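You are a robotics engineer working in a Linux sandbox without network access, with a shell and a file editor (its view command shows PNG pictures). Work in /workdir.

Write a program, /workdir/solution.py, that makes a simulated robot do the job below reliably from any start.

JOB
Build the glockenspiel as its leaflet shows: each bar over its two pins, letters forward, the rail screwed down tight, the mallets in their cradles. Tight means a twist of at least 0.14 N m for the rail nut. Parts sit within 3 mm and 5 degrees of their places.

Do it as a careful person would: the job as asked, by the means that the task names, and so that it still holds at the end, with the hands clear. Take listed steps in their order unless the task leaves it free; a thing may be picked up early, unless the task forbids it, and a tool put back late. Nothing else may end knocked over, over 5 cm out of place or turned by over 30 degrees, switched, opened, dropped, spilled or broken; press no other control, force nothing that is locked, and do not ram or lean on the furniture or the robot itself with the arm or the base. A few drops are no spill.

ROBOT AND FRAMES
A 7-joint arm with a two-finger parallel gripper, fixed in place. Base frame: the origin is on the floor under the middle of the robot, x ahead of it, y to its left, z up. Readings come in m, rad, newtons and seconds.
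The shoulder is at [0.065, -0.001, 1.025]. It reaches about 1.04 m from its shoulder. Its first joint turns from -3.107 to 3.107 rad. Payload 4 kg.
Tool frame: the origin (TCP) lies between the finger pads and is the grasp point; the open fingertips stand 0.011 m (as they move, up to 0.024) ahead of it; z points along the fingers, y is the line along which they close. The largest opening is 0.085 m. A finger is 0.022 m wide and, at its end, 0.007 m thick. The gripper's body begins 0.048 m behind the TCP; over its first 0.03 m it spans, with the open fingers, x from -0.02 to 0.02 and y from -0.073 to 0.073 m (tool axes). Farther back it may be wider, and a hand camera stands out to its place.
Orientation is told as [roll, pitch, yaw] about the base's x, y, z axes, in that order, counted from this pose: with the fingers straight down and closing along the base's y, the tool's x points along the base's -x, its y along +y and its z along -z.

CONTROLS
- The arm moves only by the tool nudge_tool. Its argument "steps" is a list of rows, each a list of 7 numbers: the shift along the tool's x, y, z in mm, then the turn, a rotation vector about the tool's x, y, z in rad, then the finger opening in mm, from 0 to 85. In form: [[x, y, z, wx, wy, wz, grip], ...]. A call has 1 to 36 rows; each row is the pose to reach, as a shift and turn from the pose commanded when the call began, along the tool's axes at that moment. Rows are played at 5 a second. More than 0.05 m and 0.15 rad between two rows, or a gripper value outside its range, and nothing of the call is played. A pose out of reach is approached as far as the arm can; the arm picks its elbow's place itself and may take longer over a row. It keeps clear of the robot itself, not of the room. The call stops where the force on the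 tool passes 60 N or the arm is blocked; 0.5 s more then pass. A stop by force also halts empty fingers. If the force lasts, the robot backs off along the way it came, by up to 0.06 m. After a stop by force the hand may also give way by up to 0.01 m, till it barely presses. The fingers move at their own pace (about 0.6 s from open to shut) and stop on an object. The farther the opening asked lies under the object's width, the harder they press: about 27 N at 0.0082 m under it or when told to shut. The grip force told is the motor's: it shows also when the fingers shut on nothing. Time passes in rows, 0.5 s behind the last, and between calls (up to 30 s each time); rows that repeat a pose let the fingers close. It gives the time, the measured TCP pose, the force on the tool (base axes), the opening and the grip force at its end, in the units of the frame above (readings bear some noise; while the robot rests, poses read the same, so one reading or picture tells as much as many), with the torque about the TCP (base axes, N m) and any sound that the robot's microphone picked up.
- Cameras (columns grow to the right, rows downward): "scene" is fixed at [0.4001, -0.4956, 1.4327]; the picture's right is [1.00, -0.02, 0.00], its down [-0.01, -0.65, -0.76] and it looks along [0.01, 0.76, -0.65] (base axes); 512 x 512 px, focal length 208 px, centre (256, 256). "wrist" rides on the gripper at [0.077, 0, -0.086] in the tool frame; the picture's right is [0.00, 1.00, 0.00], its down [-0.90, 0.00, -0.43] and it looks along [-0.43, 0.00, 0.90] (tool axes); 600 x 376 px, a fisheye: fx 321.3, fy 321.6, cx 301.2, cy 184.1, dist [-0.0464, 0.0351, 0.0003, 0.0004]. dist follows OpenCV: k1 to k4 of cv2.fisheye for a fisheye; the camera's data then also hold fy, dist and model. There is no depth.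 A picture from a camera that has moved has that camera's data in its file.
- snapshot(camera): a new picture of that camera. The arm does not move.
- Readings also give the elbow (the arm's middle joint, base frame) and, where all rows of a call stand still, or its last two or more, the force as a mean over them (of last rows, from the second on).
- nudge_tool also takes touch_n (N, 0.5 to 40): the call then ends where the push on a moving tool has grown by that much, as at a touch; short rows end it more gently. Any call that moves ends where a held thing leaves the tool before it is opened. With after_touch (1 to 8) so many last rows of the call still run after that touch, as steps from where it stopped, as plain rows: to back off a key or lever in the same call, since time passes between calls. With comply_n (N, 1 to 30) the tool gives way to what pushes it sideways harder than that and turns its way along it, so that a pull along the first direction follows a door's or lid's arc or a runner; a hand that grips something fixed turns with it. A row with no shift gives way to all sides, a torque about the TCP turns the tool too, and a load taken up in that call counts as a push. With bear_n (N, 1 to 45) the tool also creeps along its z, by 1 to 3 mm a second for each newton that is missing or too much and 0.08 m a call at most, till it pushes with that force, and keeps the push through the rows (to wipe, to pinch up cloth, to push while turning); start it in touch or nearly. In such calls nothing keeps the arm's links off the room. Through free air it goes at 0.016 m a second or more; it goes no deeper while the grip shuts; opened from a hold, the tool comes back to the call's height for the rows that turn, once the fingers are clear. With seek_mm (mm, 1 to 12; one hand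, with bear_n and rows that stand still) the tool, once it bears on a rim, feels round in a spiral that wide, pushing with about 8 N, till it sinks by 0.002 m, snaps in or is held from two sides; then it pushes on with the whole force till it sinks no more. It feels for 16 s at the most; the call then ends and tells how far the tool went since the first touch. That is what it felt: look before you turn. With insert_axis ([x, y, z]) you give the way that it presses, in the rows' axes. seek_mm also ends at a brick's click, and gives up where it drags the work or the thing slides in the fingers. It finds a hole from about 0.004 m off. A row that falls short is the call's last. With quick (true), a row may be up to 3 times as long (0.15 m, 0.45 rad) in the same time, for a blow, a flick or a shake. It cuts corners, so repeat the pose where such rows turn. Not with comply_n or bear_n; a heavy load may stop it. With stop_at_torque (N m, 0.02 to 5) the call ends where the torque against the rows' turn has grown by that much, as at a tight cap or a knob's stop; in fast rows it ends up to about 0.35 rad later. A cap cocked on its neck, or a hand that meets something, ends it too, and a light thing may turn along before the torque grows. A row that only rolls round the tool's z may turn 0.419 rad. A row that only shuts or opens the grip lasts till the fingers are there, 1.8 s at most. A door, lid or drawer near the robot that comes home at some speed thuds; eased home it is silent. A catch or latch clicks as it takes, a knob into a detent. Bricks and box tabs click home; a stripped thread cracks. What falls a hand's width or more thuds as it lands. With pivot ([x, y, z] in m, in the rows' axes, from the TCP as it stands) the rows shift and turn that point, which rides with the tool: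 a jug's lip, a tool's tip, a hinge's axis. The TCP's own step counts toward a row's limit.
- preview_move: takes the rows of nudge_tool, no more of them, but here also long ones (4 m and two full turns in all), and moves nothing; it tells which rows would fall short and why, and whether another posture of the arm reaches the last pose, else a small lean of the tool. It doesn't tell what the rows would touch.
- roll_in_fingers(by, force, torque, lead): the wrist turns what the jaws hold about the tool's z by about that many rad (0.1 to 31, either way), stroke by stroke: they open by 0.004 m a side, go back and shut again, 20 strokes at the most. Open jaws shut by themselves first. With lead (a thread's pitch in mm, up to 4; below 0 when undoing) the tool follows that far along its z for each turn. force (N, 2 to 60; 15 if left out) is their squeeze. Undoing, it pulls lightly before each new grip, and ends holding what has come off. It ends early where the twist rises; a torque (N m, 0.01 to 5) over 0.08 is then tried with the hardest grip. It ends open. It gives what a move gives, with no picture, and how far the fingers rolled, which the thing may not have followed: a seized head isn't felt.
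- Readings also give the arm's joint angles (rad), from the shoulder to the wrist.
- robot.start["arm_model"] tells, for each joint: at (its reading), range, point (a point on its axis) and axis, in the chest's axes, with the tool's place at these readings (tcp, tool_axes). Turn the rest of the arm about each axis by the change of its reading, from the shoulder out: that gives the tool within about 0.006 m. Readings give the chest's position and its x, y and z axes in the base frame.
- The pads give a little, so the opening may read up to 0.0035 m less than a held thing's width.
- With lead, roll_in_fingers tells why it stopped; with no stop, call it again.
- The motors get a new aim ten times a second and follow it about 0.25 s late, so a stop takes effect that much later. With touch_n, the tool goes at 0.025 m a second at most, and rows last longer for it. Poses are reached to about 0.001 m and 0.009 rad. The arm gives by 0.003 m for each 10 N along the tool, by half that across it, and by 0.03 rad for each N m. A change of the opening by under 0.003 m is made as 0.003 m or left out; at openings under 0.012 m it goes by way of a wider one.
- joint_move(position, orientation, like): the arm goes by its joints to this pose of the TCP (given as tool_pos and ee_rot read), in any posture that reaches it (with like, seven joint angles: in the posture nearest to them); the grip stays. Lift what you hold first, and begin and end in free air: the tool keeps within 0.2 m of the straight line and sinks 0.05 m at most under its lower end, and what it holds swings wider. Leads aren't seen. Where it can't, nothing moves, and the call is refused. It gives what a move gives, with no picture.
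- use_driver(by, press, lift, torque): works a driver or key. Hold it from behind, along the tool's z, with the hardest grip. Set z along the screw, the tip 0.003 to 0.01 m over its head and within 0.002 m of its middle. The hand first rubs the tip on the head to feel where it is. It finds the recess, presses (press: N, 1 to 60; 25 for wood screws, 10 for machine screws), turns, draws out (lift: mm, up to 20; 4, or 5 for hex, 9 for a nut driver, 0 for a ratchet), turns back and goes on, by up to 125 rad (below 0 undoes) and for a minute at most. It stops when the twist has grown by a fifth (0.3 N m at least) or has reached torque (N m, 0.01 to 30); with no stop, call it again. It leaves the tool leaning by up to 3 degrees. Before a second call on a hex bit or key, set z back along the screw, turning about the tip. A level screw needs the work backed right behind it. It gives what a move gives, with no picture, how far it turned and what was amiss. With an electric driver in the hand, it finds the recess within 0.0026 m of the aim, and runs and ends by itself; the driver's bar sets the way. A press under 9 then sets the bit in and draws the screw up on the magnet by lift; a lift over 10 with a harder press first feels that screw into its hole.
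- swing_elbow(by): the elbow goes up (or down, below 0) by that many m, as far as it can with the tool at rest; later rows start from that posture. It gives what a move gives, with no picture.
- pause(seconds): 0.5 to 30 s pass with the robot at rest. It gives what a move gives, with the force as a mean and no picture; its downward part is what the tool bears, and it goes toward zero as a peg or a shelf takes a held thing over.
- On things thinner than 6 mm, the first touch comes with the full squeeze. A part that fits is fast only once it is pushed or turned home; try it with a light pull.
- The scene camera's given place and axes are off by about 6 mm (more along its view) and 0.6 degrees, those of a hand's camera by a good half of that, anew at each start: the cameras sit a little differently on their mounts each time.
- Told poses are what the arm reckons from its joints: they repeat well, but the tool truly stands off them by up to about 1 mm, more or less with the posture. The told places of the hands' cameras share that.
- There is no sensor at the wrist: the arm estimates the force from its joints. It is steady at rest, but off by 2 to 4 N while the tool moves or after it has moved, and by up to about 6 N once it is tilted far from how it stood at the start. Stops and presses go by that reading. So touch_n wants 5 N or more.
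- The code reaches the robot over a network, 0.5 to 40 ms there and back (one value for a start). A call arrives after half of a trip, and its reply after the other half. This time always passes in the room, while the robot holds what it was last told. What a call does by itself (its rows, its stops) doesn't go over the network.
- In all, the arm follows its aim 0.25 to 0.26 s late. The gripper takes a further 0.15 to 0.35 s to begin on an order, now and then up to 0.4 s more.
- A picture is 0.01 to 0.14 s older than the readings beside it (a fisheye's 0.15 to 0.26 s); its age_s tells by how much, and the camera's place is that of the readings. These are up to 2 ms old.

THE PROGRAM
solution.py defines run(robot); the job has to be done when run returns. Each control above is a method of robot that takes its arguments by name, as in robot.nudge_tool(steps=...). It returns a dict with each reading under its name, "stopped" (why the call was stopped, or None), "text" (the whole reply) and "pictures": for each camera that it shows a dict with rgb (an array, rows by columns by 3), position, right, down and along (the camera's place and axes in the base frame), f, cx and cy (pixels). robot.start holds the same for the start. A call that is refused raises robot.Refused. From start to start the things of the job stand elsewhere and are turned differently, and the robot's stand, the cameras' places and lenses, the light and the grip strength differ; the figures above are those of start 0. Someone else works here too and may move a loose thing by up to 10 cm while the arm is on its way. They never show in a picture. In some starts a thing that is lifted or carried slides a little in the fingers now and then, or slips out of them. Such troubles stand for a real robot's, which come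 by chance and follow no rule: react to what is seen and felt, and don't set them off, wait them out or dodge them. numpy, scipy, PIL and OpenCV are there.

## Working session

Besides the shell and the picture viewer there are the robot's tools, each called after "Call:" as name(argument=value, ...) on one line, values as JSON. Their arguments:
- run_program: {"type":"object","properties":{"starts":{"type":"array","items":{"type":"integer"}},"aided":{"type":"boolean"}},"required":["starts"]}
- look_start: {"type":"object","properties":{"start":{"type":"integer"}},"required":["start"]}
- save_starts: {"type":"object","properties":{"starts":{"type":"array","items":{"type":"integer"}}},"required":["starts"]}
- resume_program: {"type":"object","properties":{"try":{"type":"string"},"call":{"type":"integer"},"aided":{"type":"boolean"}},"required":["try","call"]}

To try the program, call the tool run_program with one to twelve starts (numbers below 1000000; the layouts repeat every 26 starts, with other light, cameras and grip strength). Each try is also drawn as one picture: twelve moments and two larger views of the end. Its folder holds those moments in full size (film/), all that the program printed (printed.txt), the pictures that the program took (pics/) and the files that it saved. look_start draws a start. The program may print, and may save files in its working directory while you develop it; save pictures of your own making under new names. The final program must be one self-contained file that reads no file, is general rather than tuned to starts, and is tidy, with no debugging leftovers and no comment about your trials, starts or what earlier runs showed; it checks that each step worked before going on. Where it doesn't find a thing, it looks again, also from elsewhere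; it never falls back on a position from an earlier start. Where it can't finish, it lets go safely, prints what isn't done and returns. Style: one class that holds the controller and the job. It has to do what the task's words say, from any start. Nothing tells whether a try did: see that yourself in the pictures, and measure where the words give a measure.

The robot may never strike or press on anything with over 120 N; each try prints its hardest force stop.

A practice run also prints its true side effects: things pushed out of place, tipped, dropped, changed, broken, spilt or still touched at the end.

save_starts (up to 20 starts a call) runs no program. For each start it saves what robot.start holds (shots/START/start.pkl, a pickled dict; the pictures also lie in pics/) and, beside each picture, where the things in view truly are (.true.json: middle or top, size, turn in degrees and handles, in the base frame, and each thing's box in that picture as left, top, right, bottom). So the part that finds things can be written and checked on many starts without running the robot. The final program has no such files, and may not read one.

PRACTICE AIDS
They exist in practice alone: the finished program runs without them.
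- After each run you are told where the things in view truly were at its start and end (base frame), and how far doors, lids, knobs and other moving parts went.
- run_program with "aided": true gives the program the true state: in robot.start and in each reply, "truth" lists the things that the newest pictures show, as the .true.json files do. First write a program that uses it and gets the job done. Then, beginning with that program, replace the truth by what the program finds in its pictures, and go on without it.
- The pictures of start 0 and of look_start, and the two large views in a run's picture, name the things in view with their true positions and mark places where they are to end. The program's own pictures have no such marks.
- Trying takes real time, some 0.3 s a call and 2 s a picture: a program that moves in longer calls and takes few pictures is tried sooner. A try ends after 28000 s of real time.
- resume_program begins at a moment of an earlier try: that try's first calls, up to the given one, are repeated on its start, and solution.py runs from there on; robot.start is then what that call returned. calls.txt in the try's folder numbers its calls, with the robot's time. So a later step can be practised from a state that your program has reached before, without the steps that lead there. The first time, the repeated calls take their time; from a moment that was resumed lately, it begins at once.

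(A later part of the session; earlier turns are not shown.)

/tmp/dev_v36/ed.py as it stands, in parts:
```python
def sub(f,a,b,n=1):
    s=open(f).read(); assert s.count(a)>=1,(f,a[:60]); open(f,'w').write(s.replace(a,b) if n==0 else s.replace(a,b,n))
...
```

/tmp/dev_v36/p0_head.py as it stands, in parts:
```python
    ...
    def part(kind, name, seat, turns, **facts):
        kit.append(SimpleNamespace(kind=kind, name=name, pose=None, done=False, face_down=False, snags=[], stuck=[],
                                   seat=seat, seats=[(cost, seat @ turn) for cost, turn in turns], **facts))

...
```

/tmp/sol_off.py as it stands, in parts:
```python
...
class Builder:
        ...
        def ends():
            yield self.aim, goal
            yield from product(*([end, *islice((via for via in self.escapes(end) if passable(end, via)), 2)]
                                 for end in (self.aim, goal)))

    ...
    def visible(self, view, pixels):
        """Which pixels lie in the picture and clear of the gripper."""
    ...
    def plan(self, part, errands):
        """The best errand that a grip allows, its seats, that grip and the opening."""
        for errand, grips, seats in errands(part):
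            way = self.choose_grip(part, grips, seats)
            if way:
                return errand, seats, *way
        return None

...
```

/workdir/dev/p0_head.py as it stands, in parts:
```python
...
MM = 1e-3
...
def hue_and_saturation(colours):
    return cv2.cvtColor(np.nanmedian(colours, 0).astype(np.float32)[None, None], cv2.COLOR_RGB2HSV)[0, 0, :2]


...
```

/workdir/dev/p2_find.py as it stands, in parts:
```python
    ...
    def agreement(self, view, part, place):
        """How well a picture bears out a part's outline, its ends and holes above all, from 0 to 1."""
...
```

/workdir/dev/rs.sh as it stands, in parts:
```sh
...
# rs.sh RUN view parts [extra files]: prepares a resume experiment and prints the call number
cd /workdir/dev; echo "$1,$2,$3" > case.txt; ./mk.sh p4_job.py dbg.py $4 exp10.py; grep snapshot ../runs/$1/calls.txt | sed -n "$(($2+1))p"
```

```bash
cd /workdir/dev; ls; cat p2_find.py
```

```text
an.sh
arm.py
cal.pkl
cam.py
case.txt
ch.sh
cl.py
col1.py
col2.py
crop.py
crop2.py
cropm.py
dbg.py
drop.py
ed.py
ex.sh
exp0.py
exp1.py
exp10.py
exp11.py
exp12.py
exp2.py
exp2h.py
exp3.py
exp4.py
exp5.py
exp6.py
exp7.py
exp7h.py
exp8.py
exp9.py
fin.sh
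fing.py
geo.py
geo1.py
geo2.py
gl.sh
gl2.sh
lg.py
lib0.py
m3.py
mk.sh
mont.py
mv.py
off.py
old
p0_head.py
p1_motion.py
p2_find.py
p3_cal.py
p4_job.py
py.sh
rs.sh
sh.sh
surv.pkl
t1.py
t_bar.py
t_cal.py
t_chain.txt
t_chain2.txt
t_ends.txt
t_exam.txt
t_find.py
t_flip.txt
t_gap.txt
t_glare.txt
t_leaf.py
t_leaf.txt
t_leaf2.txt
t_mal.txt
t_nutv.py
t_ov.py
t_p2.py
t_plan.py
t_plate.txt
t_plays.py
t_rev.py
t_roll.txt
t_same.txt
t_sat.txt
t_set.py
t_shaft.txt
t_shaft2.txt
t_stock.txt
t_strokes.py
t_stud.txt
t_tint.txt
t_wh2.txt
t_wh3.txt
t_wheel.txt
t_x.py
tl.sh
trouble.py
truths.py
views0.pkl
vm.py
    # ---------------------------------------------------------------- finding things

    def overhead(self, view):
        """The picture laid flat on a plane just over the table, with a way back to places."""
        if 'overhead' not in view:
            eye, level = view['camera'][:3, 3], self.table + 15 * MM
            cell = max(eye[2] - level, 0.12) / 240
            steps = np.arange(-360, 361) * cell
            grid = np.stack(np.broadcast_arrays(eye[0] + steps, eye[1] + steps[:, None], level), -1)
            pixels = self.project(view, grid)
            image = self.sample(view['image'], pixels)

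            def place(at, z):
                return eye + np.r_[(np.array(at) - 360) * cell, level - eye[2]] * (eye[2] - z) / (eye[2] - level)

            hsv = cv2.cvtColor(cv2.GaussianBlur(image, (0, 0), 1.0) + 2, cv2.COLOR_RGB2HSV)
            view['overhead'] = SimpleNamespace(
                cell=cell, place=place, hue=hsv[..., 0], saturation=hsv[..., 1], tones=np.log(image + 8),
                shade=np.log(image.mean(2) + 4), seen=self.visible(view, pixels))
        return view['overhead']

    def blobs(self, view, hues, size, z):
        """Poses of patches that have about these hues and this length and width."""
        plan, found = self.overhead(view), []
        (length, width), low = size, hues[0]
        coloured = plan.seen & ((plan.hue - low) % 360 < hues[1] - low)
        disc = [cv2.getStructuringElement(cv2.MORPH_ELLIPSE, (2 * round(r / plan.cell) + 1,) * 2)
                for r in (min(width / 6, 6 * MM), min(width / 4, 8 * MM))]
        for least in (0.72, 0.56, 0.44, 0.36, 0.29, 0.22):
            mask = (coloured & (plan.saturation > least)).astype(np.uint8)
            mask = cv2.morphologyEx(cv2.morphologyEx(mask, cv2.MORPH_CLOSE, disc[0]), cv2.MORPH_OPEN, disc[1])
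            for contour in cv2.findContours(mask, cv2.RETR_LIST, cv2.CHAIN_APPROX_SIMPLE)[0]:
                middle, sides, angle = cv2.minAreaRect(contour)
                long = max(sides) * plan.cell
                if not 0.7 * length < long < 1.2 * length:
                    continue
                moments = cv2.moments(contour)
                if not 0.55 * width < moments['m00'] * plan.cell ** 2 / long < 1.15 * width + 10 * MM:
                    continue
                yaw = np.radians(angle) + (sides[1] > sides[0]) * np.pi / 2
                if width < 10 * MM:
                    across = np.array([-np.sin(yaw), np.cos(yaw)])
                    middle += across * (across @ (np.array([moments['m10'], moments['m01']]) / moments['m00'] - middle))
                missing = (length - long) / 2
                for along in (0, missing, -missing) if missing > 5 * MM else (0,):
                    guess = flat(plan.place(middle, z), yaw) @ pose((along, 0, 0))
                    if all(np.linalg.norm(guess[:3, 3] - other[:3, 3]) > 3 * MM for other in found):
                        found.append(guess)
        return found

    def ribbons(self, view, size, z):
        """Poses of pairs of straight edges of this length and width, for things on a like colour."""
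        plan, found = self.overhead(view), []
        cell = np.linalg.norm(plan.place((1, 0), z) - plan.place((0, 0), z))
        slope = cv2.Scharr(plan.tones, -1, 1, 0) + 1j * cv2.Scharr(plan.tones, -1, 0, 1)
        grain = -(slope ** 2).sum(2) / ((np.abs(slope) ** 2).sum(2) + 3) * plan.seen
        length, half = round(size[0] / cell), round(size[1] / 2 / cell)
        for yaw in np.arange(0, np.pi, 0.02):
            turn = cv2.getRotationMatrix2D((360, 360), np.degrees(yaw), 1)
            along = cv2.warpAffine((grain * np.exp(-2j * yaw)).real.astype(np.float32), turn, grain.shape)
            run = cv2.blur(along, (length, 2))
            score = np.minimum(np.roll(run, half, 0), np.roll(run, -half, 0))
            for row, column in np.argwhere((score > 0.25) & (score == cv2.dilate(score, np.ones((5, 41))))):
                place = plan.place(cv2.invertAffineTransform(turn) @ (column, row, 1), z)
                found.append((score[row, column], place, yaw))
        best = []
        for _, place, yaw in sorted(found, key=lambda entry: -entry[0]):
            if len(best) < 10 and all((np.abs(apply(inv(other), place)[:2]) > (20 * MM, 3 * MM)).any()
                                      for other in best):
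                best.append(flat(place, yaw))
        return [guess @ pose((along, 0, 0)) for guess in best for along in (0, -10 * MM, 10 * MM)]

    def dark_spots(self, view, z, bored):
        """Places of dark spots of a nut's or a mallet head's size: with a darker middle, or else just grey."""
        plan = self.overhead(view)
        fine, bore, body, around = (cv2.GaussianBlur(plan.shade, (0, 0), s * MM / plan.cell) for s in (1.2, 3, 6, 12))
        clear = cv2.erode(plan.seen.astype(np.uint8), np.ones((round(16 * MM / plan.cell),) * 2)) > 0
        dark = np.maximum(around - body + 0.02, 0) * clear
        score = np.sqrt(np.maximum(bore - fine, 0) * dark) if bored else dark
        peaks = (score == cv2.dilate(score, np.ones((11, 11)))) & (score > 0.03)
        rows, columns = np.nonzero(peaks & (bored | (plan.saturation < 0.35)))
        return [plan.place((columns[k], rows[k]), z) for k in np.argsort(-score[rows, columns])[:40 if bored else 10]]

    def shafts(self, view, z):
        """Poses of mallets: from each dark spot, the directions with the clearest pair of straight edges."""
        plan, found = self.overhead(view), []
        yaws, run = np.arange(0, 2 * np.pi, 0.01), np.linspace(25 * MM, HEAD_X - TAIL_X, 60)
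        origin = plan.place((0, 0), z)
        cell = plan.place((1, 0), z)[0] - origin[0]
        for head in self.dark_spots(view, z, bored=False):
            tones = []
            for side in np.array([0, -2, 2]) * SHAFT_RADIUS:
                points = complex(*(head - origin)[:2]) + np.exp(1j * yaws)[:, None] * (1j * side - run)
                tones.append(self.sample(plan.tones, np.stack([points.real, points.imag], -1) / cell)[..., :2].mean(2))
            score = np.clip(tones[0] - np.maximum(*tones[1:]), -0.1, 0.15).mean(1)
            if score.max() > 0.03:
                found.append(flat(head, yaws[score.argmax()]) @ pose((-HEAD_X, 0, 0)))
        return found

    def colours(self, view, place, xs, ys, z):
        """The colours at points of a thing; they are NaN where it is out of view."""
        pixels = self.project(view, apply(place, np.column_stack([a.ravel() for a in np.broadcast_arrays(xs, ys, z)])))
        return np.where(self.visible(view, pixels)[:, None], self.sample(view['image'], pixels) + 2, np.nan)

    def support(self, view, outline, place, hidden=()):
        """The points of an outline that are in view, in its own axes, which of them have an edge
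        that stands out of the picture's grain, and which mark how far along its x the thing lies."""
        points, slopes, offset, contrast, _ = self.edges(view, outline, place, 2, hidden)
        found = (np.abs(offset) < 1.2) & (contrast > max(4, 1.1 * view['grain']))
        return apply(inv(place), points), found, np.abs(unit(slopes) @ place[:3, 0]) > 0.35

    def agreement(self, view, part, place):
        """How well a picture bears out a part's outline, its ends and holes above all, from 0 to 1."""
        points, found, crosswise = self.support(view, part.outline, place)
        if part.kind == 'nut':
            return found.sum() / (len(found) + 2)
        ends = [found[crosswise & (side * points[:, 0] > 0)] for side in (1, -1)[:1 if part.kind == 'mallet' else 2]]
        ends = [end.mean() for end in ends if len(end) > 5]
        return (found.mean() + 2 * min(ends, default=found.mean() / 3)) / 3 if found.any() else 0.0

    def shows(self, view, part, place):
        """Whether a picture takes in most of a part's place, from near by and from above."""
        sight = view['camera'][:3, 3] - place[:3, 3]
        seen = ~np.isnan(self.colours(view, place, np.linspace(-0.9, 0.9, 11) * part.half[0], 0, 0)[:, 0])
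        enough = {'nut': seen.all(), 'mallet': seen[-1]}.get(part.kind, seen[0] or seen[-1]) and seen.mean() > 0.5
        return enough and np.linalg.norm(sight) < 0.45 and unit(sight)[2] > 0.6

    def likeness(self, view, part, place):
        """How much a picture looks like a part at a pose, from 0 to 1."""
        if part.kind == 'nut' and part.on_edge:
            angles = np.arange(12) * np.pi / 6
            body, around = (self.colours(view, place, x * np.cos(angles), y * np.sin(angles), 0)
                            for x, y in ((3 * MM, 7 * MM), (16 * MM, 18 * MM)))
            if np.isnan(body).any() or np.isnan(around).all():
                return 0.0
            flaws = [(np.median(body) / np.nanmedian(around) - 0.8) / 0.2, (hue_and_saturation(body)[1] - 0.33) / 0.2,
                     (0.87 - self.agreement(view, part, place)) / 0.45]
            return float(np.clip(1 - max(flaws), 0, 1))
        if part.kind == 'nut':
            angles, radii = np.arange(12) * np.pi / 6, np.array([[0.7], [5.2], [6.8], [8.4]]) * MM
            seen = self.colours(view, place, radii * np.cos(angles), radii * np.sin(angles), NUT_HEIGHT / 2)
            if np.isnan(seen[:12]).any():
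                return 0.0
            low, face, high = np.nanpercentile(seen[12:].mean(1), [8, 50, 92])
            bore, patchy = seen[:12].mean() / face, ((high - low) / face - 0.2) / 0.35
            flaws = [(bore - 0.4) / 0.4, min(patchy, 3 * bore), (hue_and_saturation(seen[12:])[1] - 0.33) / 0.2]
            return float(np.clip(1 - max(flaws), 0, 1))
        run = np.linspace(-0.4, 0.4, 15)[:, None] * part.length
        face = self.colours(view, place, run, np.array([-0.25, 0.25]) * part.width, 0.9 * part.half[2] * part.on_edge)
        if np.isnan(face).all():
            return 0.0
        (hue, saturation), face = hue_and_saturation(face), np.nanmedian(face, 0)
        if (hue - part.hues[0] + 12) % 360 > part.hues[1] - part.hues[0] + 24 or saturation < 0.15:
            return 0.0
        if part.kind == 'mallet':
            spread = np.array([-4, 0, 4]) * MM
            plain = np.median(self.colours(view, place, HEAD_X + spread[:, None], spread, 0)) > 0.6 * face.mean()
        else:
            axis, sight = np.eye(3)[1 if part.on_edge else 2], unit(apply(inv(place), view['camera'][:3, 3]))
            hole, side = STUD_X if part.kind == 'rail' else NODE * part.length, np.sign(sight) * axis * part.half
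            holes, beside = (self.colours(view, place, [-x, x], *side[1:]) for x in (hole, hole - 8 * MM))
            contrast = np.linalg.norm(holes - beside, axis=1) / np.linalg.norm(beside, axis=1)
            plain = abs(sight @ axis) > 0.5 and (contrast < 0.2).any() and not (contrast > 0.2).any()
        if part.kind == 'rail':
            beside = self.colours(view, place, run, np.array([-1, 1]) * (part.width / 2 + 12 * MM), 0).mean(1)
            plain |= PALE_HUE < hue < 180 or (1.15 * beside < face.mean()).sum() > 0.75 * np.isfinite(beside).sum()
        return self.agreement(view, part, place) * (0.3 if plain else 1)

    def letter_end(self, views, part, place):
        """Toward 1 if a bar's letter is at its end toward -x, toward -1 if at the other, about 0 if none shows."""
        ink, run, across = [], np.linspace(0.34, 0.45, 9)[:, None] * part.length, np.linspace(-5, 5, 9) * MM
        for view in views:
            ends = np.array([self.colours(view, place, side * run, across, BAR_HEIGHT / 2) for side in (-1, 1)])
            if not np.isnan(ends).any():
                face = np.median(ends, (0, 1))
                plain, white = np.percentile(ends[..., np.argmin(face)], (30, 92), 1)
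                ink.append((white - plain) / face.max())
        near, far = np.mean(ink, 0) if ink else (0, 0)
        return (near - far) / (near + far + 0.05)

    def guesses(self, view, part, astray):
        """Rough poses for a part. One that has gone astray may lie on the frame, at any of its heights."""
        heights = np.array([3, 16, 29, 42]) * MM + part.half[2] if astray else np.array([part.rest])
        size, eye, middle = (part.length, part.width), view['camera'][:3, 3], self.table + heights.mean()
        if part.kind == 'mallet':
            found = self.shafts(view, middle) if astray else []
            yield from (mat @ pose((0, MAT_MALLET_Y, part.rest)) for mat in self.mats)
        elif part.kind != 'nut':
            found = self.blobs(view, part.hues, size, middle)
            found += self.ribbons(view, size, middle) if astray and part.kind == 'rail' else []
        elif part.on_edge:
            found = [flat(spot, k * np.pi / 6) for spot in self.dark_spots(view, middle, False) for k in range(6)]
        else:
            found = [flat(spot - part.half * UP) for spot in self.dark_spots(view, middle + part.half[2], True)]
        for guess, z in product(found, self.table + heights):
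            guess = shifted(guess, (eye - guess[:3, 3]) * (z - middle) / (eye[2] - middle))
            if z < self.table + 25 * MM or (np.abs(apply(inv(self.frame), guess[:3, 3])) < PLATE + 0.04)[:2].all():
                yield guess

    def judge(self, views, part, place):
        """A part's likeness over all pictures that show it; those that have it in their middle count most."""
        total, weight = 0.0, 0.1
        for view in views:
            if self.shows(view, part, place):
                nearby = self.fit([view], part.outline, place, (1.5, 1.5, 0.5, 0, 0, 10), (3, 2))[0]
                share = unit(apply(inv(view['camera']), place[:3, 3]))[2] ** 6
                total += share * max(self.likeness(view, part, there) for there in (place, nearby))
                weight += share
        return total / weight

    def vacant(self, part, place):
        """Whether a pose for a part is in the work area, and neither that of another part nor inside one.
        A loose nut may have been knocked away."""
        others = [other for other in self.kit if other is not part and other.pose is not None
                  and (other.done or other.kind != 'nut' or part.kind == 'nut')]
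        ends = np.array([[-1], [1]]) * part.half * (1, 0, 0) * (part.kind != 'nut')
        if (np.abs(apply(inv(self.frame) @ place, ends))[:, :2] > WORK_AREA).any():
            return False
        if any(np.abs(apply(self.place_of(other), ends) - apply(place, ends))[:, :2].max() < 8 * MM
               for other in others if other.kind == part.kind != 'bar'):
            return False
        table, *_, leaflet = self.obstacles()
        boxes = [box for other in others for box in bulk(other, self.place_of(other))]
        return clearance([(place, part.half * 0.5)], [table, leaflet, *boxes]) > -1 * MM

    def sharpen(self, view, part, guess, astray):
        """Fits a rough pose for a part to the picture that it was taken from."""
        if part.kind in ('bar', 'rail'):
            tip = 50 if astray else 5
            return self.fit([view], part.outline, guess, (8, 8, 5, 200 if part.on_edge else tip, tip, 100))[0]
        if part.kind == 'mallet':
            return self.fit([view], part.outline, guess, (6, 3, 2, 0, 5, 20), (3, 2) if astray else (5, 3, 2))[0]
        if part.on_edge:
            return max((self.fit([view], part.outline, guess, (5, 5, 0, 0, 0, 300), reaches)
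                        for reaches in ((12, 8, 5, 3, 2), (6, 4, 2))), key=lambda fit: fit[1])[0]
        if self.likeness(view, part, guess) > 0.15:
            return self.fit([view], part.outline, guess, (2, 2, 0, 0, 0, 0), (3, 2))[0]
        return guess

    def search(self, views, part, astray=False):
        """The poses at which pictures show a part, with their likeness, the likeliest first."""
        found, tip = [], 100 if astray else 10
        slack = {'nut': (3, 3, 3, 0, 0, 60), 'mallet': (5, 5, 4, 0, tip, 30)}.get(part.kind, (5, 5, 4, tip, tip, 30))
        for view in views:
            for guess in self.guesses(view, part, astray):
                if not self.shows(view, part, guess) or any(gap(guess, other)[0] < 8 * MM and mark > 0.8
                                                            for mark, other in found):
                    continue
                guess = self.sharpen(view, part, guess, astray)
                if self.likeness(view, part, guess) < 0.5:
                    continue
                if astray:
                    starts = [(guess, slack, (8, 6, 4, 3, 2)), (guess, slack, (3, 2))]
                else:
                    level = flat((*guess[:2, 3], self.table + part.rest), yaw_of(guess))
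                    starts = [(guess, slack, (6, 4, 3, 2)),
                              (level, np.multiply(slack, (1, 1, 0, 0, 0, 1)), (6, 4, 3, 2))]
                showing = [other for other in views if other is view or self.shows(other, part, guess)]
                places = [self.fit(showing, part.outline, *start)[0] for start in starts]
                found += [(self.judge(views, part, place), place) for place in places if self.vacant(part, place)]
        return sorted(found, key=lambda entry: -entry[0])

    def find_leaflet(self, views):
        """The leaflet stands behind the frame; it matters only as a thing to keep clear of."""
        hidden, best = placed(self.frame, frame_boxes()), 0.15
        for x, y, yaw in product(np.linspace(-0.12, 0.12, 7), (0.135, 0.16, 0.185), (-0.05, 0.05)):
            place = self.fit(views, leaflet_outline, self.frame @ flat((x, y, 0), yaw), (20, 20, 0, 0, 0, 50),
                             (24, 14, 8, 4), hidden)[0]
            found = [self.edges(view, leaflet_outline, place, 4, hidden) for view in views]
            points, _, offset, contrast, _ = (np.concatenate(column) for column in zip(*found))
            sides, clear = points[:, 2] > self.table + MM, contrast ** 2 / (contrast ** 2 + 100) * (np.abs(offset) < 3)
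            share = np.prod([clear[group].sum() / (group.sum() + 5) for group in (sides, ~sides)])
            if share > best:
                self.leaflet, best = place, share
```

```bash
cd /workdir/dev; cat gl2.sh; echo ----; cat t_glare.txt; echo ----; cat cl.py; echo ----; cat py.sh; echo ---; cat ed.py; echo ---; cat fin.sh; echo; cat ex.sh
```

```text
#!/bin/bash
cd /workdir/dev
[ -z "$1" ] && { K=0 ./py.sh < t_glare.txt & sleep 4; K=1 ./py.sh < t_glare.txt; wait; }
python - <<'F'
import pickle,numpy as np
R=pickle.load(open('/tmp/glare0.pkl','rb'))+pickle.load(open('/tmp/glare1.pkl','rb'))
f=lambda r:f"{r[0][9:]}:{r[1][:3]} {r[2]:.2f}/{r[3]:.2f}/{r[4]:.2f}"
print(len(R),'bars; not ok',[f(r) for r in R if not r[5]],'time',np.median([r[6] for r in R]))
print('low good',[f(r) for r in sorted(R,key=lambda r:r[2])[:10]])
print('high bad',[f(r) for r in sorted(R,key=lambda r:-r[3])[:10]])
print('low letter',[f(r) for r in sorted(R,key=lambda r:r[4])[:12]])
F
----
import cl,os,time
k=int(os.environ['K']); R=[]
for run,b,views in cl.surveyed(m,cl.all_runs()[k::2]):
    T=cl.truth_bars(int(run.split('start')[-1]),BAR_LENGTHS)
    b.survey=lambda d,s:views
    marks={}; letters={}
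    s0,l0=b.search,b.letter_end
    def search(v,p,astray=False):
        if p.kind!='bar': return []
        f=s0(v,p,astray); marks[p.name]=f; return f
    def letter(v,p,q): letters[p.name]=l0(v,p,q); return letters[p.name]
    b.search,b.letter_end=search,letter
    keep=m.SURVEYS; m.SURVEYS=keep[:1]; t=time.time(); b.take_stock(); m.SURVEYS=keep
    for i,p in enumerate(b.kit[:8]):
        if i not in T: continue
        c,yaw=T[i]; f=marks.get(p.name,[])
        good=max([k_ for k_,q in f if np.linalg.norm((q[:3,3]-c)[:2])<0.008],default=0); bad=max([k_ for k_,q in f if np.linalg.norm((q[:3,3]-c)[:2])>=0.008],default=0)
        ok=p.pose is not None and np.linalg.norm((p.pose[:3,3]-c)[:2])<0.008
        R.append((run,p.name,good,bad,abs(letters.get(p.name,0))*(1 if ok and abs(wrap(yaw_of(p.pose)-yaw))<1 else -1),ok,time.time()-t))
pickle.dump(R,open(f'/tmp/glare{k}.pkl','wb'))
----
# helpers for clean-build runs: rebuild views from pics/
import json,glob,os,pickle,numpy as np
from PIL import Image
class Dummy: pass
def builder(m,run):
    s=int(run.split('start')[-1]); r=Dummy(); r.start=pickle.load(open(f'/workdir/shots/{s%26}/start.pkl','rb')); b=m.Builder(r)
    files=sorted(glob.glob(f'/workdir/runs/{run}/pics/*_wrist.png'),key=lambda f:int(os.path.basename(f).split('_')[0]))[1:]
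    def V(i):
        j=json.load(open(files[i][:-3]+'json')); j['rgb']=np.array(Image.open(files[i]).convert('RGB')); return b.view_of(j)
    b.i=0
    def look():
        b.i+=1; return V(b.i-1)
    b.look=look; b.travel=lambda *a,**k:None; b.move=lambda *a,**k:None; b.unwind=lambda *a,**k:None
    return b,V,files
def truth_bars(s,lengths):
    out={}
    for f in glob.glob(f'/workdir/shots/{s%26}/**/*.true.json',recursive=True):
        J=json.load(open(f)); J=J if isinstance(J,list) else J.get('things',J)
        for t in J:
            if t['name']=='tone bar': out[int(np.argmin(abs(lengths-t['size'][1])))]=(np.array(t['centre']),np.radians(t['yaw'])+np.pi/2)
    return out
def surveyed(m,runs):
    """yields run, builder (calibrated), the first survey's views"""
    path='/workdir/dev/surv.pkl'; C=pickle.load(open(path,'rb')) if os.path.exists(path) else {}
    for run in runs:
        b,V,files=builder(m,run)
        if run not in C:
            try:
                b.find_frame(); b.calibrate(); i0=b.i; b.leaflet=None; b.survey(*m.SURVEYS[0])
                C[run]=(b.trim,b.frame,b.table,b.balance,b.leaflet,i0,b.i)
            except Exception as e: C[run]=None
            D=pickle.load(open(path,'rb')) if os.path.exists(path) else {}; D.update(C); pickle.dump(D,open(path+str(os.getpid()),'wb')); os.replace(path+str(os.getpid()),path)
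        if C[run] is None: continue
        b.trim,b.frame,b.table,b.balance,b.leaflet,i0,b.i=C[run]
        yield run,b,[V(i) for i in range(i0,b.i)]
def all_runs():
    seen={}
    for r in sorted(glob.glob('/workdir/runs/0[4-9]*_start*')):
        if os.path.exists(r+'/calls.txt') and 'joint_move' in open(r+'/calls.txt').readline() and len(glob.glob(r+'/pics/*wrist.png'))>20: seen[int(r.split('start')[-1])]=os.path.basename(r)
    return [seen[k] for k in sorted(seen)]
----
#!/bin/bash
cd /workdir/dev; (echo "from t_set import *"; echo "import builtins; P=builtins.print; np.set_printoptions(precision=2)"; cat) > /tmp/a_$$.py; PYTHONPATH=/workdir/dev:$PYTHONPATH OMP_NUM_THREADS=1 OPENBLAS_NUM_THREADS=1 python -u -W ignore /tmp/a_$$.py; rm /tmp/a_$$.py
---
def sub(f,a,b,n=1):
    s=open(f).read(); assert s.count(a)>=1,(f,a[:60]); open(f,'w').write(s.replace(a,b) if n==0 else s.replace(a,b,n))
def between(f,a,b,new):
    s=open(f).read(); i=s.index(a); j=s.index(b,i) if b else len(s); open(f,'w').write(s[:i]+new+s[j:])
---
#!/bin/bash
# builds the clean solution.py
cd /workdir/dev
(cat p0_head.py; echo; echo; cat p1_motion.py; echo; cat p2_find.py; echo; sed '/./,$!d' p3_cal.py; echo; sed '/./,$!d' p4_job.py) | grep -v '# DEV$' > ${1:-../solution.py}

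#!/bin/bash
export K=$1 R=$2
H=0 ./py.sh < t_exam.txt > /tmp/e0 & H=1 ./py.sh < t_exam.txt > /tmp/e1; wait
cat /tmp/e0 /tmp/e1 | awk '{print $4,$5}' | sort | uniq -c; cat /tmp/e0 /tmp/e1 | awk '$5=="WRONG" || $5=="miss"' | sort
```

```bash
cd /workdir/dev; grep -n "def hue_and_saturation" -A8 p0_head.py; sed -n 1,30p p0_head.py; cat t_sat.txt; grep -n "letter_end" *.py; grep -n "def take_stock" -A45 p3_cal.py
```

```text
118:def hue_and_saturation(colours):
119-    return cv2.cvtColor(np.nanmedian(colours, 0).astype(np.float32)[None, None], cv2.COLOR_RGB2HSV)[0, 0, :2]
120-
121-
122-def tip_length(opening):
123-    """How far the fingertips stand ahead of the TCP at an opening."""
124-    return np.interp(opening / MM, [0, 12, 25, 35, 45, 60, 85], [24.2, 24.6, 24.2, 23.4, 22.2, 19.1, 11.3]) * MM
125-
126-
"""Builds the glockenspiel: eight bars, the keeper rail, two nuts and two mallets.

Poses are 4 x 4 matrices in the base frame, lengths are metres. The axes of the instrument's
frame stand on the table under its middle: x runs from the long bars to the short ones, y from
the mallets to the rail. Parts are found as outlines in the pictures of the hand's camera, and
each is aimed from a picture that shows it in the fingers together with its place.
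"""
from contextlib import suppress
from functools import partial
from itertools import islice, product
from types import SimpleNamespace

import cv2
import numpy as np
from scipy.optimize import least_squares
from scipy.spatial.transform import Rotation

MM = 1e-3
UP = np.array([0.0, 0.0, 1.0])

# The kit. Bars are listed in the leaflet's order.
BAR_NAMES = ['red', 'orange', 'yellow', 'green', 'teal', 'blue', 'purple', 'pink']
BAR_HUES = [(-7, 13), (16, 36), (37, 70), (105, 145), (152, 195), (203, 235), (258, 320), (325, 362)]
BAR_LENGTHS = 0.15 * 2 ** (-np.array([0, 2, 4, 5, 7, 9, 11, 12]) / 24)
BAR_WIDTH, BAR_HEIGHT, BAR_HOLE = 25 * MM, 5 * MM, 2.85 * MM
NODE = 0.276                      # a bar's holes lie this share of its length from its middle
PIN_X, ROW_Y, FELT_Z = (31 * np.arange(8) - 108.5) * MM, 67.5 * MM, 32 * MM
PINS = np.array([(x, y) for x, length in zip(PIN_X, BAR_LENGTHS) for y in (ROW_Y, ROW_Y - 2 * NODE * length)])
PLATE, FEET, BEVEL = np.array([160, 107.5, 12]) * MM, 3 * MM, 1.7 * MM
STUD_X, COLLAR_Z, STUD_Z = 146 * MM, 43 * MM, 62 * MM
import cl,os
k=int(os.environ['K']); R=[]
for run,b,views in cl.surveyed(m,cl.all_runs()[k::2]):
    T=cl.truth_bars(int(run.split('start')[-1]),BAR_LENGTHS)
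    for i,p in enumerate(b.kit[:8]):
        if i not in T: continue
        c,yaw=T[i]; place=flat((*c[:2],b.table+p.rest),yaw); V=[v for v in views if b.shows(v,p,place)]
        place=b.fit(V,p.outline,place,(3,3,0,0,0,30),(5,3,2,1.5))[0]
        for v in V:
            face=b.colours(v,place,np.linspace(-0.4,0.4,15)[:,None]*p.length,np.array([-0.25,0.25])*p.width,0)
            along,across=np.linspace(0.34,0.45,9)[:,None]*p.length,np.linspace(-5,5,9)*MM
            ends=np.array([b.colours(v,place,s*along,across,BAR_HEIGHT/2) for s in(-1,1)])
            R.append(dict(run=run,i=i,face=face,ends=ends,agree=b.agreement(v,p,place)))
pickle.dump(R,open(f'/tmp/sat{k}.pkl','wb'))
p2_find.py:169:    def letter_end(self, views, part, place):
p3_cal.py:99:            letter = self.letter_end(views, part, place)
t_find.py:13:                le=b.letter_end(V,part,P)*np.sign(P[:3,0]@b.frame[:3,1]) if part.kind=='bar' else 0
70:    def take_stock(self):
71-        """Finds the parts and the mats under the bars, and gives each nut the nearer stud."""
72-        for distance, shift in SURVEYS:
73-            views = self.survey(distance, shift)
74-            for part in self.kit:
75-                for mark, place in self.search(views, part)[:1] if part.pose is None else ():
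76-                    if mark > 0.45:
77-                        showing = [view for view in views if self.shows(view, part, place)]
78-                        self.note(showing, part, self.level(showing, part, place, 5 * MM))
79-                        self.mats = self.find_mats()
80-            if self.leaflet is not None and all(part.pose is not None for part in self.kit):
81-                break
82-        left, right = (part for part in self.kit if part.kind == 'nut')
83-        if left.pose is not None and right.pose is not None and (right.pose - left.pose)[:3, 3] @ self.frame[:3, 0] < 0:
84-            left.pose, right.pose = right.pose, left.pose
85-
86-    def find_mats(self):
87-        """The poses of the mats, from the row of bars on either side of the frame."""
88-        bars = [inv(self.frame) @ part.pose for part in self.kit if part.kind == 'bar' and part.pose is not None]
89-        rows = [np.array([bar for bar in bars if side * bar[0, 3] > 0]) for side in (-1, 1)]
90-        return [self.frame @ flat((*row[:, :2, 3].mean(0), 0), np.median(-np.arctan(row[:, 0, 0] / row[:, 1, 0])))
91-                @ pose((0, -MAT_BARS_Y, 0)) for row in rows if len(row) > 2]
92-
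93-    # ---------------------------------------------------------------- keeping track
94-
95-    def note(self, views, part, place):
96-        """Takes a pose for a part, with a bar's letter and a standing nut's upper face at the proper end."""
97-        part.pose = place @ flat((0, 0, 0), np.pi * (part.on_edge and place[:3, 0] @ part.top < -0.3))
98-        if part.kind == 'bar':
99-            letter = self.letter_end(views, part, place)
100-            part.pose, part.face_down = place @ flat((0, 0, 0), np.pi * (letter < 0)), abs(letter) < 0.5
101-
102-    def close_views(self, part, place):
103-        """Three pictures of a place from different sides."""
104-        views = [self.look_at(place[:3, 3], 0.16 + 0.17 * part.length, turn, slant)
105-                 for turn, slant in ((0.9, 0.4), (-0.9, 0.4), (0, -0.4))]
106-        return [view for view in views if view]
107-
108-    def level(self, views, part, place, within):
109-        """A part's pose as lying level on the table, a mat, its rest there or the plate, if it nearly does."""
110-        beyond = [((np.abs(apply(inv(under), place[:3, 3])) - size)[:2].max(), size[2])
111-                  for under, size in [(self.frame, PLATE)] + [(mat, MAT) for mat in self.mats]]
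112-        floors = [top for out, top in beyond if out < 15 * MM] + ([0] if min(beyond)[0] > -15 * MM else [])
113-        rests = [floor + part.half[2] for floor in floors]
114-        if part.kind in ('bar', 'mallet') and beyond[0][0] > 0:
115-            rests.append(part.rest)
```

```bash
cd /workdir/dev; python - <<'E'
from ed import *
f='p2_find.py'
sub(f,"""                cell=cell, place=place, hue=hsv[..., 0], saturation=hsv[..., 1], tones=np.log(image + 8),
                shade=np.log(image.mean(2) + 4), seen=self.visible(view, pixels))""",
"""                cell=cell, place=place, hue=hsv[..., 0], saturation=hsv[..., 1], value=hsv[..., 2],
                tones=np.log(image + 8), shade=np.log(image.mean(2) + 4), seen=self.visible(view, pixels))""")
sub(f,'''"""Poses of patches that have about these hues and this length and width."""''','''"""Poses of patches that have this length and width and about these hues, or glare in their stead."""''')
sub(f,"""        for least in (0.72, 0.56, 0.44, 0.36, 0.29, 0.22):
            mask = (coloured & (plan.saturation > least)).astype(np.uint8)
""","""        masks = [coloured & (plan.saturation > least) for least in (0.72, 0.56, 0.44, 0.36, 0.29, 0.22)]
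        masks += [masks[3] | plan.seen & (plan.value > bright) for bright in (200, 240)]
        for mask in np.uint8(masks):
""")
sub(f,"""        if np.isnan(face).all():
            return 0.0
        (hue, saturation), face = hue_and_saturation(face), np.nanmedian(face, 0)
        if (hue - part.hues[0] + 12) % 360 > part.hues[1] - part.hues[0] + 24 or saturation < 0.15:
            return 0.0
""","""        tint = tint_match(part, face[~np.isnan(face[:, 0])])
        if tint < 0.1:
            return 0.0
        hue, face = hue_and_saturation(face)[0], np.nanmedian(face, 0)
""")
sub(f,"return self.agreement(view, part, place) * (0.3 if plain else 1)","return self.agreement(view, part, place) * tint * (0.3 if plain else 1)")
sub(f,"""                plain, white = np.percentile(ends[..., np.argmin(face)], (30, 92), 1)
""","""                shade = ends[..., np.argmin(face)]
                plain, white = np.percentile(shade - shade @ np.linalg.pinv(slopes) @ slopes, (30, 92), 1)
""")
sub(f,"""        ink, run, across = [], np.linspace(0.34, 0.45, 9)[:, None] * part.length, np.linspace(-5, 5, 9) * MM
""","""        ink, run, across = [], np.linspace(0.34, 0.45, 9)[:, None] * part.length, np.linspace(-5, 5, 9) * MM
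        slopes = np.indices((9, 9)).reshape(2, -1) - 4  # glare adds an even slope to the brightness
""")
sub('p0_head.py','''def tip_length(opening):''','''def tint_match(part, colours):
    """How well the colours on a part's face suit it, from 0 to 1. A bar is glossy and may glare white."""
    if not len(colours):
        return 0.0
    glossy = part.kind == 'bar'
    colours = colours if glossy else np.median(colours, 0, keepdims=True)
    hue, saturation, value = cv2.cvtColor(np.float32(colours)[None], cv2.COLOR_RGB2HSV)[0].T
    suits = ((hue - part.hues[0] + 12) % 360 < np.ptp(part.hues) + 24) & (saturation > (0.25 if glossy else 0.15))
    glares = (colours.min(1) > 150) & (value > 205) & glossy
    return min(np.maximum(suits, 0.7 * glares).mean() / 0.8, 1) ** 2


def tip_length(opening):''')
E
cat t_set.py; ./fin.sh /tmp/x.py; python -c "import ast;ast.parse(open('/tmp/x.py').read())"; awk 'length>120' /tmp/x.py
```

```text
from lg import *
m=mod(); globals().update({k:v for k,v in vars(m).items() if not k.startswith('__') and k!='load'}); np.set_printoptions(suppress=True,precision=1,linewidth=200)
rng=np.random.default_rng(0)
def triples(L,tag):
    i=0
    while i<len(L)-2:
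        if all(tag in L[i+k]['tags'][:3] for k in range(3)): yield i; i+=3
        else: i+=1
def tp(V,p):
    for v in V:
        for t in v['truth'] or []:
            if t['name']=='tone bar' and abs(t['size'][1]-p.length)<0.001: return flat(np.array(t['centre'])+UP*0.0005,np.radians(t['yaw'])+np.pi/2)
if __name__=='__main__':
  for run,name,idx in (('026_start4','teal bar',(58,63,68,73)),('026_start4','yellow bar',(46,)),('026_start0','yellow bar',(26,30)),('026_start3','red bar',(18,22))):
    b,L=load(m,run); p=[p for p in b.kit if p.name==name][0]
    for i in idx:
        V=L[i:i+3]; restore(b,V[0]); T=tp(V,p); out=''
        for cr in (False,True):
            m.CR[0]=cr; R=[]
            for k in range(8):
                g=T@pose(rng.normal(size=3)*(2,2,3)*MM,rng.normal(size=3)*(0.05,0.02,0.02))
                P,s=b.fit(V,p.outline,g,(6,5,8,120,100,60),(14,10,7,5,3,2,1.5)); R.append((s*100,(P[2,3]-T[2,3])*1e3,np.degrees(rotvec(inv(T)@P)[0])))
            R=np.array(sorted(R)); out+=f" | {R[-1]} {R[4]} {R[0]} lvl {b.fit(V,p.outline,T,(3,3,0,0,0,30),(5,3,2,1.5))[1]:.2f}"
        print(name[:3],i,round((T[2,3]-b.table)*1e3,1),out)
def dry(b):
    def mv(*c,**k): b.aim=c[-1]; b.n=len(c)
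    b.lift_elbow=lambda:None; b.move=mv; b.set_fingers=lambda o:setattr(b,"opening",o); b.__class__=type('Dry',(m.Builder,),{'tool':property(lambda s:s.aim)})
def stocked(pat='0[2-9][0-9]*'):
    seen=set()
    for run in [os.path.basename(r) for r in sorted(glob.glob('/workdir/runs/'+pat))[::-1] if os.path.exists(r+'/log.pkl')]:
        s=int(run.split('start')[-1])%26
        if s in seen: continue
        try: b,L=load(m,run)
        except Exception: continue
        ia=[i for i,v in enumerate(L) if v['tags'][0] in('approach','fetch')]
        if not ia or L[0]['tags'][0]!='find_frame' or any(L[ia[0]]['poses'][p.name] is None for p in b.kit[:8]): continue
        seen.add(s); restore(b,L[ia[0]]); dry(b); yield run,b,L
```

```bash
cd /workdir/dev; grep -n "def mod" -A8 lg.py; (timeout 1500 ./gl2.sh > /tmp/gl2.out 2>&1; cat /tmp/gl2.out)
```

```text
22:def mod(): return module(['p0_head.py','p1_motion.py','p2_find.py','p3_cal.py','p4_job.py','dbg.py'])
23-if __name__=='__main__':
24-    from vm import tile
25-    m=mod(); b,L=load(m,sys.argv[1]); sc=float(sys.argv[2]); cols=int(sys.argv[3])
26-    ims=[]
27-    for i in map(int,sys.argv[4:]):
28-        im=cv2.resize((255*(L[i]['image'][...,::-1]/255)**0.7).astype(np.uint8),None,fx=sc,fy=sc,interpolation=cv2.INTER_AREA)
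29-        cv2.putText(im,f"{i} {L[i]['tags'][0]}",(5,15),0,0.5,(0,255,255)); ims.append(im)
30-    cv2.imwrite('/workdir/v/a.png',tile(ims,cols))
888 bars; not ok [] time 5.8186869621276855
low good ['56:ora 0.72/0.21/0.82', '74:gre 0.79/0.27/0.92', '135:blu 0.81/0.00/0.92', '116:blu 0.81/0.11/0.87', '117:gre 0.81/0.00/0.94', '38:blu 0.81/0.11/0.91', '110:gre 0.81/0.00/0.94', '87:ora 0.81/0.57/0.82', '45:pur 0.82/0.00/0.86', '56:gre 0.82/0.00/0.92']
high bad ['121:pin 0.93/0.68/0.80', '130:ora 0.94/0.67/0.82', '125:red 0.94/0.65/0.90', '45:yel 0.90/0.61/0.83', '60:red 0.93/0.60/0.91', '7:red 0.93/0.60/0.90', '74:yel 0.86/0.59/0.82', '99:pin 0.95/0.59/0.86', '74:ora 0.94/0.58/0.77', '19:ora 0.93/0.57/0.80']
low letter ['47:yel 0.91/0.06/0.00', '99:yel 0.90/0.08/0.00', '125:yel 0.91/0.09/0.00', '56:yel 0.85/0.00/0.00', '82:yel 0.89/0.15/0.00', '108:yel 0.89/0.11/0.00', '45:pin 0.91/0.00/0.67', '98:yel 0.89/0.12/0.69', '113:pin 0.94/0.00/0.70', '77:ora 0.93/0.32/0.70', '88:pin 0.94/0.00/0.71', '98:pin 0.89/0.00/0.71']
```

```bash
cd /workdir/dev; cat t_exam.txt; ls -d ../runs/*/log.pkl | sed 's/..\/runs\///; s/_start.*//' | uniq -c | tr '\n' ' '; sed -n 115,200p p3_cal.py
```

```text
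import re,time
m.print=lambda *a:None
half=int(os.environ.get('H',0)); n=0; kind=os.environ['K']
for run in [os.path.basename(r) for r in sorted(glob.glob('/workdir/runs/'+os.environ['R'])) if os.path.exists(r+'/log.pkl')]:
    try: b,L=load(m,run)
    except Exception: continue
    seen=[]
    for l in open(f'/workdir/runs/{run}/dev.txt'):
        if 'examined' not in l: continue
        i=int(l.split('|')[1].split()[0]); name=l.split('|')[1].split(' ',1)[1].split(' examined')[0]
        x=np.array(re.findall(r'-?\d+\.?\d*',l.split('examined')[1]),float)
        V=[v for v in L[max(0,i-2):i+1] if 'examine' in v['tags'][:4]]
        if kind not in name or not V or not V[0]['truth'] or run=='056_start73' and i>140: continue
        restore(b,V[-1]); p=[q for q in b.kit if q.name==name][0]; g=p.pose
        if g is None or any(gap(g,s)[0]<0.004 for s in seen): continue
        seen.append(g); n+=1
        if n%2!=half: continue
        vars(p).update(p.forms['EDGE' in l and len(x)==7]); b.close_views=lambda *a:V
        ok=b.examine(p,g); T=[np.array(t['centre']) for v in V for t in v['truth'] or [] if 'centre' in t and p.kind in t['name'] and (p.kind!='bar' or abs(t['size'][1]-p.length)<0.001)]
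        e=lambda q:min([np.linalg.norm(t-q) for t in T],default=9)*1e3
        cat=lambda ok,q:('right' if e(q)<8 else 'WRONG') if ok else 'miss' if e(g[:3,3])<130 else 'none'
        P(run,i,name.split()[0],cat(x[6:].max()>=0.5,apply(b.frame,x[:3]/1e3)),cat(ok,p.pose[:3,3] if ok else None))
      2 022       8 023       6 026       1 027       1 028       1 030       1 031       6 032       1 033       6 034       6 035       6 036       1 040       6 041       1 042       6 046       1 047       1 048       6 049       6 050       6 051       6 052       6 053       6 054       1 055       6 056       1 057       6 058       1 059       1 060       1 061       8 062      10 063             rests.append(part.rest)
        height = place[2, 3] - self.table
        rest = min(rests, key=lambda rest: abs(rest - height))
        if abs(rest - height) > within or abs(place[2, 0]) * part.half[0] > within:
            return place
        sight = np.mean([view['camera'][:3, 3] for view in views] or [place[:3, 3] + UP], 0) - place[:3, 3]
        place = flat(place[:3, 3] + sight * (rest - height) / sight[2], yaw_of(place))
        return self.fit(views, part.outline, place, (3, 3, 0, 0, 0, 30), (5, 3, 2, 1.5))[0]

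    def settle(self, views, part, place):
        """The likeness and the pose of a part in close pictures: level, unless a free fit is clearly better."""
        slack = {'nut': (3, 3, 6, 120, 120, 60), 'mallet': (6, 5, 8, 0, 80, 60)}.get(part.kind, (6, 5, 8, 120, 100, 60))
        starts = [(0, 0), (0, 4)] + [(roll, 0) for roll in (-0.6, 0.6) if part.kind in ('bar', 'rail')]
        fits = [self.fit(views, part.outline, place @ pose(turn=(roll, 0, 0)), slack, (14, 10, 7, 5, 3, 2, 1.5)[skip:])
                for roll, skip in starts]
        free = max(fits, key=lambda fit: fit[1] + 0.02 * (fit is fits[0]))[0]
        if part.kind == 'mallet':
            free = flat(free[:3, 3], yaw_of(free)) @ pose(turn=(0, -np.arcsin(free[2, 0]), 0))
        level = self.level(views, part, free, (20 if part.kind == 'nut' else 8) * MM)
        corners = box_points(part.half, 1)
        apart = np.abs(apply(free, corners) - apply(level, corners))[:, 2].max()
        near = apart < (3 if part.kind == 'nut' else 1.5) * MM
        shares = [self.fit(views, part.outline, place, (0.1, 0.1, 0.1, 0, 0, 0), (2,))[1] for place in (free, level)]
        marks = [self.judge(views, part, place) for place in (free, level)]
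        better = shares[0] > shares[1] + 0.06 or marks[0] > marks[1] + 0.15
        return (marks[0], free) if better and not near else (marks[1], level)

    def examine(self, part, guess, least=0.5):
        """Looks closely whether a part lies at a pose or near it, with at least that likeness, and notes just how."""
        for _ in range(2):
            part.pose = guess
            views = self.close_views(part, guess)
            found = [(*(self.settle(views, part, guess) if views else (0, guess)), part.forms[part.on_edge])]
            for form in part.forms:
                if max(mark for mark, _, _ in found) < 0.75:
                    vars(part).update(form)
                    found += [(*self.settle(views, part, place), form)
                              for _, place in self.search(views, part, astray=True)[:2]]
            mark, place, form = max(found, key=lambda entry: entry[0])
            if part.kind in ('bar', 'rail') and abs(place[2, 1]) > abs(place[2, 2]):
                place = place @ pose(turn=(-np.copysign(np.pi / 2, place[2, 1]), 0, 0))
                form = part.forms[not form['on_edge']]
            vars(part).update(form, pose=None)
            print(part.name, 'examined', fmt(inv(self.frame) @ place), np.round([f[0] for f in found], 2), 'EDGE' * part.on_edge)  # DEV
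            if mark < least or not self.vacant(part, place):
                return False
            self.note(views, part, place)
            if gap(guess, place)[0] < 30 * MM:
                break
            guess = part.pose
        return True

    def locate(self, part):
        """Finds a part anew: where it last was, round that place, or anywhere on the table, even if it is faint."""
        def sweeps():
            if last is not None:
                middle = np.r_[last[:2, 3], self.table]
                views = [self.look_at(middle + self.frame[:3, :3] @ by, 0.27, turn)
                         for by, turn in (((0, -0.06, 0), 0), ((-0.07, 0.04, 0), 0.4), ((0.07, 0.04, 0), -0.4))]
                yield [view for view in views if view], 0.5
            for (distance, shift), least in zip(SURVEYS, (0.5, 0.42, 0.34)):
                yield self.survey(distance, shift), least

        last = part.pose
        if last is not None and self.examine(part, last):
            return
        for views, least in sweeps():
            for form in part.forms:
                vars(part).update(form)
                for mark, place in self.search(views, part, astray=True)[:2]:
                    vars(part).update(form)
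                    if mark > 0.4 and self.examine(part, place, least):
                        return
        raise Failure(f'the {part.name} is not to be seen')

    def neighbours(self, part, within):
        """The parts that lie that near to one and may be taken away."""
        return [other for other in self.kit if other is not part and other.pose is not None
                and (not other.done or other.kind == 'mallet')
                and clearance(bulk(part, part.pose), bulk(other, other.pose)) < within]

    def on_frame(self, frame):
        """Boxes round the parts that are in their places; those of bars take in the pins."""
        done = [part for part in self.kit if part.done]
        return ([box for part in done for box in bulk(part, frame @ part.seat)]
                + [(frame @ part.seat, np.r_[part.half[0], 3 * MM, 8 * MM]) for part in done if part.kind == 'bar'])
```

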